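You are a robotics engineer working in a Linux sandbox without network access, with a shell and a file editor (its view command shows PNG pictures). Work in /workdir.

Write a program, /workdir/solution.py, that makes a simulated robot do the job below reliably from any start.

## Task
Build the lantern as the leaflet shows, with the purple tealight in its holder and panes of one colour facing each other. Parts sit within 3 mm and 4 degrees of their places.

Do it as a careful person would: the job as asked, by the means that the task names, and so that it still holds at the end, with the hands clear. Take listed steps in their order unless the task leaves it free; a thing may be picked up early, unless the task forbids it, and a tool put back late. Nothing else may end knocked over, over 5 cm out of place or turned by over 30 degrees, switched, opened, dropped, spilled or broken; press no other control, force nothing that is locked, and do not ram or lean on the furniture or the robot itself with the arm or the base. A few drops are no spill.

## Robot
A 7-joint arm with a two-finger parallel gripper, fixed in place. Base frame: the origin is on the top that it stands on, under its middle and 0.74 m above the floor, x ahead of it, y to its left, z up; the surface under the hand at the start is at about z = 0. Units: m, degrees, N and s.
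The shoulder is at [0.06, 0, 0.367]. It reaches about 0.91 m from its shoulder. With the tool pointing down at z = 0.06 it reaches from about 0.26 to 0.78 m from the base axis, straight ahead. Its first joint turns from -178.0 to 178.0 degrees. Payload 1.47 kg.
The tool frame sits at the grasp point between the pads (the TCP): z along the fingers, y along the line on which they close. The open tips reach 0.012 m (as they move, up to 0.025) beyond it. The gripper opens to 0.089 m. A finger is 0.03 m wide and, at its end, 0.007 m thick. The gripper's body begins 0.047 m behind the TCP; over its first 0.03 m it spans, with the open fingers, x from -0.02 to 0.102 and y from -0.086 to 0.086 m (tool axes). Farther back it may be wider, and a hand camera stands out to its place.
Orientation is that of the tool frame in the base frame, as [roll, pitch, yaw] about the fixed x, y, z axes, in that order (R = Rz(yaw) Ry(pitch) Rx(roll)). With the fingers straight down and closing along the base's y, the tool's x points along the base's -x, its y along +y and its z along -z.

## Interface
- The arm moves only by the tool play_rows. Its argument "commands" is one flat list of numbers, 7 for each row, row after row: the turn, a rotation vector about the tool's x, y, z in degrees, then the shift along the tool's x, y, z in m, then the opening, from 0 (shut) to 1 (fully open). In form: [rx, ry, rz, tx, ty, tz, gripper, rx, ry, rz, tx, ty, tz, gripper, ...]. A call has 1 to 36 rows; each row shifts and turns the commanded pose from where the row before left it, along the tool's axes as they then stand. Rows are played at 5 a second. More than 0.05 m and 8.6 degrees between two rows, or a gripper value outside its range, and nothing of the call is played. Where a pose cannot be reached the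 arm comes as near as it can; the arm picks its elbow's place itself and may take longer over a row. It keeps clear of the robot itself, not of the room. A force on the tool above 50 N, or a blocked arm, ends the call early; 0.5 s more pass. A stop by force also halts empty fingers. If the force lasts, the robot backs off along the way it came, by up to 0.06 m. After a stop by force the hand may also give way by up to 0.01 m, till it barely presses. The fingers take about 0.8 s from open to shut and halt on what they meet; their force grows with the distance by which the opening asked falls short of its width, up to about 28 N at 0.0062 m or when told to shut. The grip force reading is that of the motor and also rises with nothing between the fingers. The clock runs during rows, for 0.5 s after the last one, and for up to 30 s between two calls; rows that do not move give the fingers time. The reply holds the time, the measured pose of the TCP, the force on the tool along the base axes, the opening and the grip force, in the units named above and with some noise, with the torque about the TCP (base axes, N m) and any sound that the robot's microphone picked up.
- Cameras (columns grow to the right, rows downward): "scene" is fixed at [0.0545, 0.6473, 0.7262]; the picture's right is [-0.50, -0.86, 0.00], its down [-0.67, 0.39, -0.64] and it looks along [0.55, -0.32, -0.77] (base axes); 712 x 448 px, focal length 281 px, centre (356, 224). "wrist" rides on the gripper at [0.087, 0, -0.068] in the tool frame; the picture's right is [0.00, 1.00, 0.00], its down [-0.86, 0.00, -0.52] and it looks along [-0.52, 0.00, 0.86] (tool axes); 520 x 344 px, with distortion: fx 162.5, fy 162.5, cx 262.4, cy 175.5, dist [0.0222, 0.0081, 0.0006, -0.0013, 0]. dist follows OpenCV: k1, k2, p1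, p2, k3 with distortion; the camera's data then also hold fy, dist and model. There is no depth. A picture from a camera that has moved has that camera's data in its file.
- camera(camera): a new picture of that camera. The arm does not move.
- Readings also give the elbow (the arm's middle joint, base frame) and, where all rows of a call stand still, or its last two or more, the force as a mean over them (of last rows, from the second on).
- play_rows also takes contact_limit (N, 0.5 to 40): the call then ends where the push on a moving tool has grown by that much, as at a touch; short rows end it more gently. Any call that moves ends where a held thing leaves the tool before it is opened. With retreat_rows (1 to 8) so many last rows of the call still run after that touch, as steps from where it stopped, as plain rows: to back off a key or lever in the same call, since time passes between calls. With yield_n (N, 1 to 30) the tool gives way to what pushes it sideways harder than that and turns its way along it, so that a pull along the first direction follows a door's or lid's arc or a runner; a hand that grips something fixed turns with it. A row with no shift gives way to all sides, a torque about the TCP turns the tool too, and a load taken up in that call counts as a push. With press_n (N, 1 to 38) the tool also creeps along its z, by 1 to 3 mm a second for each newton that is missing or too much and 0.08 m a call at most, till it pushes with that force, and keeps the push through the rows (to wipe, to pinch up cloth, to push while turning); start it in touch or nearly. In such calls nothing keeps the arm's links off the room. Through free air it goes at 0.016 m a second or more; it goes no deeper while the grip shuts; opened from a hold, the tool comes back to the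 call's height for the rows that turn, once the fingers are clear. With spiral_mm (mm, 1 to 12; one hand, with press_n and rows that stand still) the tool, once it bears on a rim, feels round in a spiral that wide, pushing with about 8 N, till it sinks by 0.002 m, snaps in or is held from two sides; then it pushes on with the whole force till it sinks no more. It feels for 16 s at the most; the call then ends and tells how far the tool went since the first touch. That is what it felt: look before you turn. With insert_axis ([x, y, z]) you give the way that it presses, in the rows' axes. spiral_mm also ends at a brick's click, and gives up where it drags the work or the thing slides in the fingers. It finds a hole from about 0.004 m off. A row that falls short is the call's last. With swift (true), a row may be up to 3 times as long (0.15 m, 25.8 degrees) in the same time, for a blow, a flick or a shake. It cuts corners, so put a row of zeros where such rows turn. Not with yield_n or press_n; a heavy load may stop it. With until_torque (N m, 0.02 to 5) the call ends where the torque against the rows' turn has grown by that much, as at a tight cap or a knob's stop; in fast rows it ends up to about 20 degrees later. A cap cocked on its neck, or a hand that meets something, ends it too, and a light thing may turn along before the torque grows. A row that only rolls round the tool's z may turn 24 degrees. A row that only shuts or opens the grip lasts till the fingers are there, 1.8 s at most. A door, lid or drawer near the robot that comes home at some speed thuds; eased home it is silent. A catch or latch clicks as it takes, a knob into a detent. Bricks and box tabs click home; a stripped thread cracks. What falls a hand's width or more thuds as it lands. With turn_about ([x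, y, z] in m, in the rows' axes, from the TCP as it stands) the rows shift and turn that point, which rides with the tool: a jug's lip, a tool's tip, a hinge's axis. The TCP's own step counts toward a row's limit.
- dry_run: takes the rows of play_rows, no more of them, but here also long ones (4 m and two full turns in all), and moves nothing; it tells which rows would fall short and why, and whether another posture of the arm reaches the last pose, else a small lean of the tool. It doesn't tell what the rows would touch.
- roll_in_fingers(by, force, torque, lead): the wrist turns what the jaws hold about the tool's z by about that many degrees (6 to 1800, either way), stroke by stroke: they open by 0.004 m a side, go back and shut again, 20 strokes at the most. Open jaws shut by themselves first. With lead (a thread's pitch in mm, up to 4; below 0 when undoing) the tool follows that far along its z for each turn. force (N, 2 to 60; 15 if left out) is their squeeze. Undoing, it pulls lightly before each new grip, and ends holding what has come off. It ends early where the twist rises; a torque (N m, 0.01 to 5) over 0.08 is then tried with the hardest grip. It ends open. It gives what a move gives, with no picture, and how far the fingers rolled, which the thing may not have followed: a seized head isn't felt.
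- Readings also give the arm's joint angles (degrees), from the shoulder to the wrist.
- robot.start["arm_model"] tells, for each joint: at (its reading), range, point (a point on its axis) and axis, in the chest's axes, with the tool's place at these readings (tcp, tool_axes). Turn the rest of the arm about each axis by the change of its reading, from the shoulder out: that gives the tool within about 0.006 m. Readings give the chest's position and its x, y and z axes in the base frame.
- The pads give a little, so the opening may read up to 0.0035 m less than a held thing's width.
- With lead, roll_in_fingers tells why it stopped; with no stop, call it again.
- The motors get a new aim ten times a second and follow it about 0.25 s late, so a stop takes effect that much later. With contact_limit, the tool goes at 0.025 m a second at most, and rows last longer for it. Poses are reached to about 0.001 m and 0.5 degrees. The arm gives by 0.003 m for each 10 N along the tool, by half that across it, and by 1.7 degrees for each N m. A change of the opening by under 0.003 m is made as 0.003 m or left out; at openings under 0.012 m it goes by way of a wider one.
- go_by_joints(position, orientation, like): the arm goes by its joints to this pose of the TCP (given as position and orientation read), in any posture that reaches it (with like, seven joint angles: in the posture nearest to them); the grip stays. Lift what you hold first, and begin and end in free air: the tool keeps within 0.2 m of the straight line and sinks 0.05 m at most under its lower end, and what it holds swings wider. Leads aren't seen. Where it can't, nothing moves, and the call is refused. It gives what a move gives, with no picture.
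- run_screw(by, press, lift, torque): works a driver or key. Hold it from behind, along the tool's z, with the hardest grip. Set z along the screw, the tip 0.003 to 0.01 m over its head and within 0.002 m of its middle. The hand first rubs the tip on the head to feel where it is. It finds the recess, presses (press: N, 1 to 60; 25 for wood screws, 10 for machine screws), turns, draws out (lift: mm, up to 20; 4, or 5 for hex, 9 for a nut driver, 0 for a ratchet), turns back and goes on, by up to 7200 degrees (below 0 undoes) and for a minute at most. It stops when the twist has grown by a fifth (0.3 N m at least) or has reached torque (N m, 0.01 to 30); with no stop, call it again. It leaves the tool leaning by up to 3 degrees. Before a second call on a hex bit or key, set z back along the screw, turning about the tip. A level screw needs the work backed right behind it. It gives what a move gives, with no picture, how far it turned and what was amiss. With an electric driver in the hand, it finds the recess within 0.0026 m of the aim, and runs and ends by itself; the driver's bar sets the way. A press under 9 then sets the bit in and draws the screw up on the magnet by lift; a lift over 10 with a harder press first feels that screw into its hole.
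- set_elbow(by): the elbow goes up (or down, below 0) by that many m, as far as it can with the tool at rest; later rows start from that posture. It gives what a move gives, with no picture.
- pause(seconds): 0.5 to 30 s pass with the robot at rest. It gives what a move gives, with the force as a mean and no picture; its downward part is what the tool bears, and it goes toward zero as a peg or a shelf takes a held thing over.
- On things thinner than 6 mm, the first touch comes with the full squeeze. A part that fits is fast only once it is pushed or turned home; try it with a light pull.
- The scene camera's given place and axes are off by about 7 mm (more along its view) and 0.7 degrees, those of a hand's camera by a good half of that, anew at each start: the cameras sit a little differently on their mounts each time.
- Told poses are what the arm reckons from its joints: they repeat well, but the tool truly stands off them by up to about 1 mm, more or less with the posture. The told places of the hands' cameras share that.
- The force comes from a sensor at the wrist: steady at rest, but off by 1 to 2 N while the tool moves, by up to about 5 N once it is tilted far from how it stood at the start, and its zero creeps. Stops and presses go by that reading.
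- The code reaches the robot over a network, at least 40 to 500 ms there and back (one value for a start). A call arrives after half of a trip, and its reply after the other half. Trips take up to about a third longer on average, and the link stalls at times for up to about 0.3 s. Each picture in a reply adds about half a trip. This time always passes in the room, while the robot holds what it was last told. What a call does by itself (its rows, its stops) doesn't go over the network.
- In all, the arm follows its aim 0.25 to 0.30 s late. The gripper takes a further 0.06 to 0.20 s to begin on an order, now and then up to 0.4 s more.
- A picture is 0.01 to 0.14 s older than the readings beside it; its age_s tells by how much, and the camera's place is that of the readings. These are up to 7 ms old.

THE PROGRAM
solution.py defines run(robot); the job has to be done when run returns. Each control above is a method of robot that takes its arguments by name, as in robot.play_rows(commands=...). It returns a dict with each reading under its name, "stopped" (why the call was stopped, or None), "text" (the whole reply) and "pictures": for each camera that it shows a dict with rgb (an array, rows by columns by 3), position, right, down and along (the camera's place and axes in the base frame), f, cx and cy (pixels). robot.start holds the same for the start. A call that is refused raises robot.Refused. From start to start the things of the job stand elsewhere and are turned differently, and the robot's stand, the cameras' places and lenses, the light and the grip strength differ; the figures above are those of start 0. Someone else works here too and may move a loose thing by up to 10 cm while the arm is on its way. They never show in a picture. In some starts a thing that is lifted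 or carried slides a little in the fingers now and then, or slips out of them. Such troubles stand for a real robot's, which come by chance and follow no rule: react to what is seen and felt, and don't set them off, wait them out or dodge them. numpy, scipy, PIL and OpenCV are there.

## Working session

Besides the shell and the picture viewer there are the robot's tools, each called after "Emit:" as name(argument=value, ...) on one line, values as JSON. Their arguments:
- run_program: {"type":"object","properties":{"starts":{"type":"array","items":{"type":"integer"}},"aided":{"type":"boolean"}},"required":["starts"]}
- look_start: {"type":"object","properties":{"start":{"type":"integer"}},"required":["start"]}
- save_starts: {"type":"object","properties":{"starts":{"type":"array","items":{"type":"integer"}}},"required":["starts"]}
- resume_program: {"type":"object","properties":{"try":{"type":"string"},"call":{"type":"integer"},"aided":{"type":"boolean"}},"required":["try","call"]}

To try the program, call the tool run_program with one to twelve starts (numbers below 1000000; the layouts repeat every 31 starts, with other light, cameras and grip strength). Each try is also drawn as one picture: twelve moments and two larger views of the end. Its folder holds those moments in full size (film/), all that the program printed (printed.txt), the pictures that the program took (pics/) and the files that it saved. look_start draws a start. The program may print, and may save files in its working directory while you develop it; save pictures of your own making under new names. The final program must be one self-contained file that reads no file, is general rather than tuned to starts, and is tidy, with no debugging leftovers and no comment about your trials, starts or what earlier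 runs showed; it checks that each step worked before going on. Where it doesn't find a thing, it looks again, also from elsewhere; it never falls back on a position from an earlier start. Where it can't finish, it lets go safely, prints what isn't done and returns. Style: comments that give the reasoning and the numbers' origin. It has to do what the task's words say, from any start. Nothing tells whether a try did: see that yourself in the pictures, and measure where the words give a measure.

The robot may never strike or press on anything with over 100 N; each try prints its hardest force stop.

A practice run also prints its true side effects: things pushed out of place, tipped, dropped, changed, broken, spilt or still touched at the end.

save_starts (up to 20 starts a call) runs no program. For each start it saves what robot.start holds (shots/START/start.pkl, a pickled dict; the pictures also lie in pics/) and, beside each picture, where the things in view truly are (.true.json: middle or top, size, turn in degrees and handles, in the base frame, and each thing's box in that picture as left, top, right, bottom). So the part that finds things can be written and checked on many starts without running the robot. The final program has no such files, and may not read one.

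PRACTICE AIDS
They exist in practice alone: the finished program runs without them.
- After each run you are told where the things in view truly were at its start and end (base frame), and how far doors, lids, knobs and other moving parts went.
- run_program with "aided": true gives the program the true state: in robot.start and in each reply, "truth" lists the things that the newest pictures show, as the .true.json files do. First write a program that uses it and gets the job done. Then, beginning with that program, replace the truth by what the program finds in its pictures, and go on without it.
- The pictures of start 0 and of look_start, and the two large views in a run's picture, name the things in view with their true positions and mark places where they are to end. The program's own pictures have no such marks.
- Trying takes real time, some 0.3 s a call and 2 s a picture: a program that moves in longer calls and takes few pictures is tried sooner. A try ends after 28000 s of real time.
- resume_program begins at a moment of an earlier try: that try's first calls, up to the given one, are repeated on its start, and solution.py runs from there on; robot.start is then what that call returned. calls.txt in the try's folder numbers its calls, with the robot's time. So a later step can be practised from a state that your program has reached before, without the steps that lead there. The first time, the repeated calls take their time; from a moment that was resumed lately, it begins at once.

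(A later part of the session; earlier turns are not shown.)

```bash
cd /workdir; cat src/70_plan.py src/80_job.py
```

```text
# --------------------------------------------------------------------------
# Choosing how to take a part and put it down
# --------------------------------------------------------------------------

# The part's pose now, the grip on it, its pose when put down, and the height it is let go at.
Plan = namedtuple("Plan", "pose grip target drop")


def over(target, grip, entry):
    """The tool's pose with the part 25 mm over the mouth of its seat."""
    return shift(z=entry + 0.025) @ target @ grip.pose


class Planner(Lookout):

    def __init__(self, robot):
        super().__init__(robot)
        self.missed = []        # the tool's poses at grips that have failed

    def rated(self, pose, choices, obstacles):
        """Those of the grips that hand and arm can make at a pose, the easiest first."""
        options = [(grip.cost + self.strain(pose @ grip.pose, grip, obstacles), grip) for grip in choices]
        return [grip for cost, grip in sorted(options, key=by_cost) if cost < np.inf]

    def ways_to_take(self, part, obstacles):
        options = []
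        for pose, grip in itertools.product(part.poses, part.kind.grips):
            T = pose @ grip.pose
            if T[2, 2] < -0.4:
                misses = sum(distance(T, other) < 0.02 and abs(T[:3, 1] @ other[:3, 1]) > 0.9
                             for other in self.missed)
                strain = self.strain(T, grip, obstacles)
                if strain == np.inf and grip.opening > grip.width + 0.011:
                    # In a tight spot 4 mm of room each side will do; parts are measured to 1 or 2.
                    grip = grip._replace(opening=grip.width + 0.008)
                    strain = 2 + self.strain(T, grip, obstacles)
                # With the jaws level, both fingers reach equally far down the part's sides.
                options.append((grip.cost + 6 * abs(T[2, 1]) + 4 * misses + strain, pose, grip))
        return sorted((option for option in options if option[0] < np.inf), key=by_cost)

    def plans(self, part, targets, drops, obstacles):
        """Plans that bring a part to one of the target poses, the easiest first."""
        kind, options, strains = part.kind, [], {}
        for cost, pose, grip in self.ways_to_take(part, obstacles):
            if len(options) > 20 and cost > min(options, key=by_cost)[0] + 2:
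                break
            for target, angle, drop in itertools.product(targets, kind.alike, drops):
                target = target @ turn(z=angle)
                T = shift(z=drop + 0.002) @ target @ grip.pose
                key = (*(T * 1e4).round().flat, grip.opening)
                if key not in strains:
                    strains[key] = self.strain(T, grip, obstacles)
                if strains[key] < np.inf:
                    options.append((cost + strains[key] + 100 * drop, Plan(pose, grip, target, drop)))
        note("  plans", len(options), *[option[0] for option in sorted(options, key=by_cost)[:1]])
        return [plan for _, plan in sorted(options, key=by_cost)]

    def has_way(self, part, plan, entry, gone=()):
        """Whether the hand can get to the part, and from there with it to the target."""
        kind, grip, T = part.kind, plan.grip, plan.pose @ plan.grip.pose
        loaded = np.array([*hand_boxes(grip.width), *carried(kind, grip)])
        return (self.find_way(self.arm.aim, hover(T), hand_boxes(grip.opening), self.obstacles(*gone))
                and self.find_way(hover(T, kind.lift), over(plan.target, grip, entry), loaded,
                                  self.obstacles(part, *gone)))

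    def seats(self, kind):
        return [self.base.pose @ place.pose for place in self.open_places(kind)]

    def plan_to_seat(self, part, gone=()):
        """A plan that brings a part to one of its open seats, once the parts `gone` are away."""
        plans = self.plans(part, self.seats(part.kind), part.kind.drops, self.obstacles(part, *gone))
        # Neighbours in the list are much alike, so the later tries skip ever more of them.
        tries = [plans[n * n] for n in range(12) if n * n < len(plans)]
        return next((plan for plan in tries if self.has_way(part, plan, part.kind.entry, gone)), None)

    def plan_set_down(self, part):
        """A plan that sets a part on the bare table, so that it can go from there to its seat."""
        kind, obstacles = part.kind, self.obstacles(part)
        spots = self.spots[outside(self.spots, [b for other in self.loose for b in other.boxes]) > 0.09]
        reach = np.linalg.norm((spots - self.kinematics.shoulder)[:, :2], axis=1)
        order = np.argsort(4 * abs(reach - 0.45) + np.linalg.norm(spots - part.middle, axis=1))
        for spot, tilt in itertools.product(spots[order[:9:3]], kind.stands):
            targets = [shift(*spot) @ kind.resting(tilt, yaw) for yaw in range(0, 360, 45)]
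            tried, onward = [], self.seats(kind)
            if kind.flip is None and 0 < tilt < lean(part.pose) - 20:       # half way to upright will do
                onward.append(shift(*spot))
            for plan in self.plans(part, targets, (0.0,), obstacles):
                if len(tried) < 8 and not any(np.allclose(plan.target, T) for T in tried):
                    tried.append(plan.target)
                    there = Part(kind, plan.target)
                    if self.has_way(part, plan, 0) and self.plans(there, onward, kind.drops, obstacles):
                        return plan
        return None

    def plan_drag(self, part):
        """Where to press the shut fingertips on a lying post or pane, and the shift that frees it."""
        kind, obstacles, axis = part.kind, self.obstacles(part), bearing(part.pose[:3, 2])
        if kind.flip is None or not 60 < lean(part.pose) < 120:
            return None
        half, touches = np.ptp(corners(kind.boxes)[:, 1]) / 2, []
        for z in np.linspace(0.008, kind.height - 0.008, 7):
            top = shift(*apply(part.pose, (0, 0, z)) + (0, 0, half + MM)) @ turn(z=axis)
            # Pressed far from its middle, a part swings round as it is drawn.
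            touches += grips([top @ way for way in turned(QUARTERS)], 0.0, STEEP, 0.0, 50 * abs(z - kind.middle))
        touches = self.rated(np.eye(4), touches, obstacles)
        raised, options = shift(z=0.004) @ part.boxes, []       # clear of what it lies on
        walls = np.delete(obstacles, len(PEDESTAL), 0)
        for length, angle in itertools.product((0.025, 0.05, 0.09, 0.13), range(0, 360, 30)):
            way = [shift(*share * length * unit(axis + angle)) for share in np.linspace(0, 1, 7)]
            gaps = [clearance(step @ raised, [*walls, *self.heaps]) for step in way]
            if min(gaps) > min(gaps[0], 0.0) - MM and gaps[-1] > 0.002:
                options.append((length - 4 * gaps[-1], way))
        for _, way in sorted(options, key=by_cost)[:12]:
            clear = (grip for grip in touches
                     if all(self.strain(step @ grip.pose, grip, obstacles) < np.inf for step in way[2::2]))
            touch = next(clear, None)
            if touch and self.ways_to_take(Part(kind, way[-1] @ part.pose), obstacles):
                return touch.pose, way[-1]
        return None

    def in_the_way(self, part):
        """One of the fewest loose parts that have to go before a part can be taken, or None."""
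        apart = {other: min(np.linalg.norm(other.middle - end.middle) for end in (part, self.base))
                 for other in self.loose if other is not part}
        near = [other for other in sorted(apart, key=apart.get)[:4] if apart[other] < 0.16]
        groups = (group for size in (1, 2, 3) for group in itertools.combinations(near, size))
        return next((group[0] for group in groups if self.plan_to_seat(part, group)), None)


# --------------------------------------------------------------------------
# The job
# --------------------------------------------------------------------------

SETBACKS, SETBACKS_IN_A_ROW = 24, 9     # after so many, the job is given up
BUMP = 10       # N; five times what the force reading is off by on the move
# Where to feel for a seat, in mm along and across the jaws' faces. The jaws centre a part
# between them, so it is less sure along them. At BESIDE every part lands on its seat's rim.
BESIDE = (6, 6)
FEELING = [(0, 0), BESIDE, (0, 0), (1.5, 0), (-1.5, 0), (0, 1.5), (0, -1.5), (3, 0), (-3, 0), (1.5, 1.5),
           (-1.5, -1.5), (1.5, -1.5), (-1.5, 1.5), (4.5, 0), (-4.5, 0), (0, 3), (0, -3), (6, 0), (-6, 0)]


class Job(Planner):

    def __init__(self, robot):
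        super().__init__(robot)
        self.taken_from = None

    def holding(self):
        """The pads give by up to 3.5 mm; shut on nothing, the jaws read under 1 mm."""
        return self.arm.gap > max(0.0012, self.grip.width - 0.005)

    def feel(self, T, step, force):
        """Goes to T in short rows, unless something is touched first; returns whether it was."""
        stopped = self.arm.line(T, step, contact_limit=force)
        if self.held and not self.holding():
            raise Trouble(f"the {self.held.kind.name} has slipped out of the fingers")
        return bool(stopped)

    def reach(self, T, gap, name):
        """Brings the fingers, that far open, to T."""
        self.arm.grip(gap)
        if not self.travel(T, contact_limit=BUMP):
            raise Trouble(f"there is no clear way to the {name}")

    def pick(self, part, plan):
        arm, kind, grip = self.arm, part.kind, plan.grip
        T = plan.pose @ grip.pose
        note("pick", kind.name, "tool lean", 180 - lean(T), "in part", 180 - lean(grip.pose), "at target", 180 - lean(plan.target @ grip.pose), "drop", plan.drop)
        self.reach(hover(T), grip.opening, kind.name)
        self.expect(part)
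        self.missed.append(T)
        self.grip = grip
        if self.feel(T, 0.003, 6):
            raise Trouble(f"the fingers met something beside the {kind.name}")
        arm.settle(T)
        off = inverse(T) @ arm.pose
        if clearance(T @ hand_boxes(grip.width)[FINGERS], self.obstacles(part)) < MM and lean(plan.pose) > 80:
            # For a flat pane, feel what it lies on; the tips come forward as they close.
            self.feel(shift(z=-0.006) @ T, 0.0005, 3)
            self.move(shift(z=fingertip(grip.width) - fingertip(grip.opening) + 0.0002) @ arm.aim)
        unloaded = arm.load
        arm.grip(0)
        note("  gripped", arm.gap * 1000, off[:3, 3] * 1000, rotvec(off), (arm.load - unloaded) * (1, 1, 1, 10, 10, 10))
        if not self.holding() or arm.gap > grip.width + 0.003:
            raise Trouble(f"the jaws did not close on the {kind.name} as they should")
        if self.racked_poses(part):
            self.draw_out(part, unloaded)
            self.taken.append(Part(kind, plan.pose))
        self.missed.pop()
        self.loose.remove(part)
        self.held, self.taken_from = part, plan.pose
        # The jaws have centred the part; along their faces it lies as the tool's pose tells.
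        self.grip = grip._replace(pose=grip.pose @ shift(off[0, 3], 0, off[2, 3]) @ turn(y=rotvec(off)[1]))
        self.check(arm.line(hover(arm.aim, kind.lift - (arm.aim - T)[2, 3]), step=0.004))

    def draw_out(self, part, unloaded):
        """Starts a part out of its slot. Held askew it would bind there, and lift its board."""
        arm = self.arm
        for _ in range(8):
            twist = (arm.load - unloaded)[5]
            if abs(twist) < 0.06:       # N m; three times the reading's noise
                break
            self.move(shift(*part.middle) @ turn(z=0.5 * np.sign(twist)) @ shift(*-part.middle) @ arm.aim)
        gripped = arm.aim
        for height in (0.006, 0.016):
            self.check(arm.line(hover(gripped, height), step=0.002))
            note("  drawn", _, (arm.load - unloaded) * (1, 1, 1, 10, 10, 10))
            if (arm.load - unloaded)[2] < -2.2:     # a pane weighs 0.8 N, and a board 3.5 N or more
                arm.line(gripped, step=0.002, contact_limit=BUMP)
                raise Trouble(f"the {part.kind.name} binds in its slot")

    def carry(self, T):
        if not self.holding():
            raise Trouble(f"the {self.held.kind.name} has slipped out of the fingers")
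        if not self.travel(T, contact_limit=BUMP):
            raise Trouble(f"there is no clear way for the {self.held.kind.name}")

    def lower(self, mouth, seat, press):
        """Lowers the held part by way of `mouth` until it touches; returns its height over `seat`.

        It is aimed `press` deeper than the seat, so that it stops by touch.
        """
        arm, kind, grip = self.arm, self.held.kind, self.grip.pose
        above, entered, near, end = (shift(z=z) @ T @ grip for z, T in (
            (0.008, mouth), (-0.005, mouth), (0.008, seat), (-press, seat)))
        touched = self.feel(shift(z=(arm.aim - above)[2, 3]) @ above, 0.003, 5) or self.feel(above, 0.003, 5)
        if not touched:
            arm.settle(above, point=inverse(grip)[:3, 3])
        for T, step, force in ((entered, 0.001, kind.push), (near, 0.003, 9), (end, 0.001, kind.push)):
            if not touched and T[2, 3] < arm.aim[2, 3]:
                touched = self.feel(T, step, force)
        if press and not touched:
            raise Trouble(f"the {kind.name} found nothing to rest on")
        return (arm.pose @ inverse(grip) - seat)[2, 3]

    def insert(self, mouth, seat, slack, press=0.02):
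        """Brings the held part into its seat, feeling for the way in.

        A part that has slid down in the fingers stops as early as one that has missed its seat.
        So after a miss it is touched on the rim, which tells how far it has slid.
        """
        arm, entry = self.arm, (mouth - seat)[2, 3]
        jaws = bearing((mouth @ self.grip.pose)[:3, 1])
        for along, across in FEELING:
            aside = shift(*MM * (along * unit(jaws + 90) + across * unit(jaws)))
            height = self.lower(aside @ mouth, aside @ seat, press)
            note("  try", along, across, "height", height * 1000, arm.reading["force"])
            if (along, across) == BESIDE:
                slid = np.clip(height - entry, 0, 0.025)        # no grip is deeper
                self.grip = self.grip._replace(pose=shift(z=slid) @ self.grip.pose)
                height -= slid
            elif height < slack:
                return
            rise = max(0.004, entry + 0.008 + 0.02 * (along == across == 0) - height)
            self.move(shift(z=rise) @ arm.aim)
        raise Trouble(f"the {self.held.kind.name} does not go in")

    def let_go(self, pose=None):
        """Opens the jaws and draws them off the part, which is then taken to lie at `pose`."""
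        if pose is not None:
            self.held.pose = pose
            self.loose.append(self.held)
        grip, self.held, self.grip = self.grip, None, None
        self.arm.grip(grip.opening)
        self.move(hover(self.arm.aim))

    def way_in(self, kind, seat):
        """A part's poses at its seat's mouth and in its seat, on the parts as they now stand."""
        mouth = seat.copy()
        if kind in (TEALIGHT, CAP):
            mouth[:2, 3] = self.built_in(FRAME if kind is CAP else HOLDER)[0].pose[:2, 3]
            seat = mouth
        elif kind is FRAME or isinstance(kind, Pane):
            posts = [inverse(seat) @ part.pose for part in self.built_in(POST)]
            posts = [T for T in posts if kind is FRAME or abs(T[1, 3]) < 0.02]
            # The posts are close to upright by now, so half of what is measured is error.
            feet, tops = (np.array([apply(T, (0, 0, z)) for T in posts]) @ (1, 1j, 0)
                          for z in (0, POST.height / 2))
            note("  tops", (tops - feet).real * 1000, (tops - feet).imag * 1000)
            middle = tops.mean()
            spin = np.angle(np.vdot(feet, tops - middle), deg=True)
            mouth = seat @ shift(middle.real, middle.imag) @ turn(z=spin)
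        return shift(z=kind.entry) @ mouth, seat

    def place(self, plan):
        part, kind, target = self.held, self.held.kind, inverse(self.base.pose) @ plan.target
        self.carry(over(plan.target, self.grip, kind.entry))
        self.unsure = [place for place in self.open_places(kind) if distance(place.pose, target) < MM]
        view = self.picture()
        if kind is FRAME or self.grip.width > 0.08:
            self.measure_held(view)
        # The frame hides the base from a hand that holds the cap.
        self.refit_built(self.built_in(FRAME)[0] if kind is CAP else self.base, [view], least=0.0025)
        mouth, seat = self.way_in(kind, self.base.pose @ target)
        self.insert(mouth, shift(z=plan.drop) @ seat, kind.slack, press=0 if plan.drop else 0.02)
        self.let_go(seat)
        if plan.drop:
            self.push_home(part, plan.drop)
        if kind is CAP:
            # The posts' play lets the frame stand 3 mm aside; it follows the cap to the middle.
            for axis in 0, 1:
                self.pinch(part, self.base.pose @ target, CAP.grips, axis)

    def set_down(self, target):
        kind = self.held.kind
        self.carry(hover(target @ self.grip.pose, kind.lift + 0.01))
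        # A slot is 14 mm deep or more; anywhere else, the first touch will do.
        slack = 0.009 if self.racked_poses(Part(kind, target)) else np.inf
        self.insert(shift(z=0.014) @ target, target, slack, press=0.035)     # a tilted cap sinks as it rights itself
        self.let_go(target)

    def pinch(self, part, pose, choices, axis):
        """Shuts the jaws lightly along an axis of the pose that a part should have, to push it there."""
        choices = [grip for grip in choices if abs(grip.pose[axis, 1]) > 0.95]
        for grip in self.rated(pose, choices, self.obstacles(part))[:1]:
            note("pinch", part.kind.name, axis)
            T = pose @ grip.pose
            self.reach(hover(T, 0.03), grip.opening, part.kind.name)
            self.grip = grip
            if not self.feel(T, 0.002, 5):
                self.arm.settle(T)
                self.arm.grip(grip.width + 0.0005)
            self.let_go()

    def straighten_posts(self):
        """A pane can leave a post leaning by up to 3 degrees; a light pinch at the top rights it."""
        choices = grips(turned(QUARTERS, shift(z=POST.height - 0.006)), 0.016, SLIGHT)     # over the panes
        for _ in range(2):
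            pinched = False
            for post in self.built_in(POST):
                upright = self.base.pose @ post.place.pose
                off = apply(inverse(upright) @ post.pose, (0, 0, POST.height))[:2]
                # The tops are measured to about 1 mm, and the grooves' mouths take up 2 mm.
                for axis in np.flatnonzero(np.abs(off) > (0.0012 if self.stuck else 0.0022)):
                    self.pinch(post, upright, choices, axis)
                    pinched = True
            if not pinched:
                return
            self.check_lantern()
            if self.open_places(POST):
                raise Trouble("a post has left its socket")

    def push_home(self, pane, height):
        """Follows a pane down its grooves with the shut fingertips, in case it has stuck on the way."""
        choices = grips(turned(QUARTERS, shift(z=pane.kind.height)), 0.0, SLIGHT, spare=0.0)
        for grip in self.rated(pane.pose, choices, self.obstacles(pane))[:1]:
            T = pane.pose @ grip.pose
            self.reach(hover(T, height + 0.015), 0.0, pane.kind.name)
            self.feel(T, 0.003, 6)
            note("  pushed home", (self.arm.pose - T)[2, 3] * 1000)
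            self.move(hover(self.arm.aim))

    def set_aside(self, part):
        """Moves a part to where it is easier to take; returns False if there is no way to."""
        plan = self.plan_set_down(part)
        if plan:
            self.pick(part, plan)
            self.set_down(plan.target)
        return bool(plan)

    def clear_round(self, part):
        other = self.in_the_way(part)
        if other:
            self.inspect(other)
        return other and self.set_aside(other)

    def drag(self, part):
        """Draws a fallen part away from what it lies against; the pads grip better than the table."""
        plan = self.plan_drag(part)
        if plan:
            arm, (T, step) = self.arm, plan
            note("drag", part.kind.name, "lean", 180 - lean(T), step[:3, 3] * 1000)
            self.reach(hover(T), 0.0, part.kind.name)
            if self.feel(shift(z=-0.008) @ T, 0.002, 4):
                arm.line(step @ arm.aim, step=0.003, press_n=5, insert_axis=(-T[2, :3]).tolist())
                note("  dragged", (arm.pose - step @ T)[:3, 3] * 1000, arm.reading["force"], arm.reading["stopped"])
                arm.aim, part.pose = arm.pose, step @ part.pose
            self.move(hover(arm.aim))
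        return bool(plan)

    def choose(self, parts):
        """One of the parts and a plan to seat it. While none has one, things are moved to get one."""
        for _ in range(6):
            for part in parts:
                plan = self.inspect(part) and self.plan_to_seat(part)
                if plan:
                    return part, plan
            if not any(move(part) for move in (self.set_aside, self.drag, self.clear_round) for part in parts):
                break
        raise Trouble(f"there is no way to bring a {parts[0].kind.name} to its place")

    def build_in(self, kind):
        """Brings one part of a step to its place, and sees that it sits there."""
        # The nearest first, since it may lie on the lantern; another if that keeps failing.
        parts = sorted((part for part in self.loose if type(part.kind) is type(kind)),
                       key=lambda part: np.linalg.norm(part.middle - self.base.middle))
        if not parts:
            raise Trouble(f"one {kind.name} was not found")
        if kind is FRAME or isinstance(kind, Pane):
            self.straighten_posts()
        first = self.stuck // 2 % len(parts)
        part, plan = self.choose(parts[first:] + parts[:first])
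        self.pick(part, plan)
        self.place(plan)
        self.check_lantern()
        if self.unsure:
            raise Trouble(f"the {self.unsure[0].kind.name} is not seen in its place")

    def free_hand(self):
        """Puts back what is still held, or else lowers it onto what is below, and opens the jaws."""
        if self.held and self.holding():
            try:
                self.set_down(self.taken_from)
            except Trouble as trouble:
                print(f"Could not put it back: {trouble}.")
                if self.held and self.holding():
                    self.feel(shift(z=-self.arm.aim[2, 3]) @ self.arm.aim, 0.002, 4)
        if self.grip:
            self.let_go()

    def build(self):
        """After any setback the hand is freed and the table looked over anew, from other places."""
        for setback in range(SETBACKS):
            try:
                self.free_hand() if setback else self.arm.stand_up()
                self.survey(stagger=(0, 12, -12)[setback % 3])
                while self.open_places():
                    self.build_in(self.open_places()[0].kind)
                return
            except (Trouble, self.robot.Refused) as trouble:
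                print(f"Setback: {trouble}.")
                note("SETBACK", trouble)
                self.stuck += 1
                if self.stuck == SETBACKS_IN_A_ROW:
                    return

    def withdraw(self):
        try:
            self.free_hand()
            self.travel(self.eased(self.arm.aim, 0.32))
        except (Trouble, self.robot.Refused) as trouble:
            print(f"Could not withdraw: {trouble}.")


def run(robot):
    job = Job(robot)
    job.build()
    job.withdraw()
    left = [place.kind.name for place in job.open_places()]
    print(f"Not done; still to go in: {', '.join(left)}." if left else "The lantern is built.")
```

```bash
cd /workdir; cat src/60_cell.py
```

```text
# --------------------------------------------------------------------------
# Moving and looking among the things on the table
# --------------------------------------------------------------------------

TABLE = box((-2, 2), (-2, 2), (-0.1, 0))
# In the table's frame: the wall behind it, a shelf 0.72 m up, and the racks at both its ends.
ROOM = np.array([box((0.38, 0.6), (-0.8, 0.8), (0, 1)), box((0.05, 0.6), (-0.8, 0.8), (0.71, 1)),
                 box((-0.6, 0.6), (0.62, 0.8), (0, 1)), box((-0.6, 0.6), (-0.8, -0.62), (0, 1))])
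# Room for things that have not been found: as tall as the leaflet at first, then as a full tray.
TALL, LOW = (box((-2, 2), (-2, 2), (-0.1, z)) for z in (0.28, 0.07))
HEAP = box((-0.034, 0.034), (-0.034, 0.034), (0, 0.055))     # a piece of the tray, or of what else lies about
FINGERS = [0, 1, 4, 5]      # the fingers' ends among the hand's boxes
HOVER = 0.045               # this far over a grip, the fingertips are 15 mm clear of any part


def hover(T, height=HOVER):
    """The tool's pose drawn upward, square to the jaws so that they pass the part's sides."""
    up = (0, 0, 1) - T[2, 1] * T[:3, 1]
    return shift(*height * up / np.linalg.norm(up)) @ T


class Cell:
    """The robot, and what it knows of the things round it."""

    def __init__(self, robot):
        self.robot, self.arm = robot, Arm(robot)
        self.kinematics = self.arm.kinematics
        self.mount_error = np.zeros(6)
        pictures = robot.start["pictures"]
        self.first_view = View(pictures["wrist"], self.arm.pose, FULL_GAP, self.mount_error)
        scene = View(pictures["scene"], self.arm.pose, FULL_GAP, np.zeros(6))
        self.table = find_table([scene, self.first_view], self.arm.pose)
        self.clutter, self.racks, self.heaps = TALL, [], []
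        self.fixed, self.loose, self.built = [], [], []     # the first built part is the base
        self.held = self.grip = None

    def parts(self, *but):
        return [part for part in self.fixed + self.loose + self.built if part not in but]

    def obstacles(self, *but):
        return np.array([*PEDESTAL, TABLE, *self.table @ ROOM, *self.racks,
                         *(b for part in self.parts(*but) for b in part.boxes)])

    def screens(self, *but):
        """The boxes that may hide a part."""
        in_hand = list(self.arm.pose @ carried(self.held.kind, self.grip)) if self.held else []
        return [*PEDESTAL, *self.racks, *opaque(self.parts(*but)), *in_hand]

    def outline(self):
        """The boxes that ride with the tool."""
        in_hand = carried(self.held.kind, self.grip) if self.held else []
        return np.array([*hand_boxes(self.arm.gap), *in_hand])

    def elbow_room(self, joints, obstacles):
        """Whether the forearm is clear of all but the pedestal, which the robot minds itself."""
        return (joints is not None
                and clearance(self.kinematics.forearm(joints), obstacles[len(PEDESTAL):]) > 0.01)

    def strain(self, T, grip, obstacles):
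        """How awkward it is to grip or let go at a pose; infinite where hand or arm can't."""
        hand = hand_boxes(grip.opening)
        hands = np.array([T @ hand_boxes(grip.width), T @ hand, hover(T, 0.02) @ hand, hover(T) @ hand])
        fingers = clearance(hands[:, FINGERS], obstacles)
        if fingers < -0.0002:
            return np.inf
        # Only the fingers may go down among the heaps, and feel their way there.
        body = clearance(np.delete(hands[1:], FINGERS, 1), [*obstacles, *self.heaps])
        if body < 0.004:
            return np.inf
        joints = self.kinematics.solve(T)
        if not self.elbow_room(joints, obstacles) or self.kinematics.solve(hover(T), joints) is None:
            return np.inf
        # About one point each: 5 mm less room for a finger, 10 mm for the body, a wrist rolled
        # by 130 degrees, and an elbow 10 degrees nearer to straight or 4 degrees to its stop.
        return (max(0.0, 0.01 - fingers) * 200 + (0.03 - body) * 100 + (joints[6] / 130) ** 2
                + max(0.0, 70 - joints[3]) / 10 + max(0.0, joints[3] - 174) / 4)

    def eased(self, T, height):
        """T raised to a height, and drawn into the easy middle of the arm's reach, under the shelf."""
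        outward = (T[:3, 3] - self.kinematics.shoulder) * (1, 1, 0)
        radius = np.linalg.norm(outward)
        ease = outward * (np.clip(radius, 0.32, 0.58) / radius - 1)
        return shift(*ease[:2], max(height, min(T[2, 3], 0.36)) - T[2, 3]) @ T

    def climbs(self, T, height):
        """Ways from T up to a height: straight, toward easier reach, or first out from under something."""
        top = self.eased(T, height)
        rise = shift(z=(top - T)[2, 3])
        yield [T, rise @ T]
        for share in (0.0, 0.4, 0.7):
            yield [T, between(T, rise @ T, share), top]
        for length, angle in itertools.product((0.04, 0.08), range(0, 360, 45)):
            aside = shift(*length * unit(angle)) @ T
            yield [T, aside, rise @ aside]

    def find_way(self, start, goal, outline, obstacles):
        """The lowest clear way to the goal: up in lines, across by the joints, down in lines."""
        kinematics = self.kinematics

        def climb(T, height, margin):
            # A tight end is allowed, as long as the way does not make it tighter.
            margin = min(margin, clearance(T @ outline, obstacles) - 0.002)
            awkward = kinematics.solve(T) is None       # as the arm may stand at the start
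            for way in self.climbs(T, height):
                poses = [P for A, B in zip(way, way[1:]) for P in steps(A, B, 0.012)]
                samples = poses[-1:] if awkward else poses[::-5]
                if (all(clearance(P @ outline, obstacles) > margin for P in poses)
                        and all(self.elbow_room(kinematics.solve(P), obstacles) for P in samples)):
                    return way
            return None

        def clear(joints):
            boxes = kinematics.forward(joints)[0] @ outline
            return (clearance(boxes, [*obstacles, self.clutter]) > 0.02
                    and self.elbow_room(joints, obstacles))

        for margin, height in itertools.product((0.012, 0.004), np.arange(0.12, 0.41, 0.035)):
            up = climb(start, height, margin)
            down = up and climb(goal, height, margin)
            if down:
                ends = kinematics.solve(up[-1]), kinematics.solve(down[-1])
                if all(map(clear, np.linspace(*ends, int(np.ptp(ends, axis=0).max() / 1.5) + 2))):
                    return up[1:], ends, down[::-1]
        return None

    def travel(self, goal, **guard):
        """Goes to the goal, the last stretch under the guard; False if there is no clear way."""
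        way = self.find_way(self.arm.aim, goal, self.outline(), self.obstacles())
        if way is None:
            return False
        up, joints, down = way
        self.move(*up)
        # The robot goes the faster the longer the hop, so a load is carried in short ones.
        self.check(self.arm.swing(down[0], *joints, hop_size=12 if self.held else 45))
        self.move(*down[1:], **guard)
        return True

    def move(self, *poses, **guard):
        for T in poses:
            if not np.allclose(T, self.arm.aim):
                self.check(self.arm.line(T, **guard))

    def check(self, stopped):
        if stopped:
            raise Trouble(f"the arm stopped on its way ({stopped})")

    def picture(self):
        picture = self.robot.camera(camera="wrist")["pictures"]["wrist"]
        return View(picture, self.arm.pose, self.arm.gap, self.mount_error)

    def picture_from(self, T):
        """A picture past the open fingers, or None if there is no clear way to that pose."""
        if not self.travel(T):
            return None
        if self.arm.opening < 1:
            self.arm.grip(FULL_GAP)
        return self.picture()

    def look_at(self, part, side):
        """Takes a picture of a part from about `side` degrees round from straight beyond it.

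        Near 45 degrees from above, a round part's outline tells the most about its lean.
        """
        azimuth = self.kinematics.azimuth(part.middle)
        camera = (inverse(self.first_view.tool) @ self.first_view.told)[:3, 3]
        obstacles, options = [*self.obstacles(), self.clutter], []
        screens = self.screens(part) if part.kind is not LANTERN else opaque(self.fixed + self.loose)
        for far, slant, aside, twist, outward in itertools.product(
                (0.17, 0.21, 0.26, 0.32), (45, 30), (0, 25, -25), (0, 45, -45), (0, 25)):
            toward = unit(azimuth + side + aside)
            eye = part.middle + far * (np.sin(np.radians(slant)) * toward
                                       + (0, 0, np.cos(np.radians(slant))))
            T = turn(*-outward * unit(azimuth + 90)) @ hand_down(azimuth + side + aside + twist)
            T[:3, 3] = eye - T[:3, :3] @ camera
            if clearance(T @ hand_boxes(FULL_GAP), obstacles) > 0.022:
                points = apply(part.pose, part.kind.edges(apply(inverse(part.pose), eye))[::3, :3])
                unseen = 1 - self.first_view.moved(T).sees(points, screens).mean()
                cost = 12 * far - slant / 20 + abs(aside) / 30 + abs(twist) / 90 + outward / 30
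                options.append((cost + 6 * unseen, T))
        reachable = (T for _, T in sorted(options, key=by_cost) if self.kinematics.solve(T) is not None)
        return next(filter(None, map(self.picture_from, itertools.islice(reachable, 12))), None)

    def look_round(self, part, sides):
        if wrap(bearing(self.arm.aim[:3, 0]) - self.kinematics.azimuth(self.arm.aim[:3, 3])) > 0:
            sides = sides[::-1]         # begin on the side that the camera is on
        views = [view for view in (self.look_at(part, side) for side in sides) if view]
        if not views:
            raise Trouble(f"there is no room to look at the {part.kind.name}")
        return views

    def look_over_table(self, stagger):
        """Pictures of the whole table top, from an outer and an inner ring above it."""
        ahead, views = bearing(self.table[:3, 0]), []
        outer = [(angle, 0.56, 0, 3) for angle in (-15, 17, 49, 81)]
        inner = [(angle, 0.38, 155, 8) for angle in (75, 45, 15, -15)]
        for angle, farthest, twist, pitch in outer + inner:
            azimuth = ahead + angle + stagger
            for radius in np.arange(farthest, 0.3, -0.03):
                place = self.kinematics.shoulder * (1, 1, 0) + radius * unit(azimuth) + (0, 0, 0.35)
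                T = shift(*place) @ hand_down(azimuth + twist, pitch)
                if clearance(T @ hand_boxes(FULL_GAP), self.table @ ROOM) > 0.025:
                    view = self.picture_from(T)
                    if view:
                        views.append(view)
                        break
        if len(views) < 4:
            raise Trouble("there is no room to look over the table")
        return views
```

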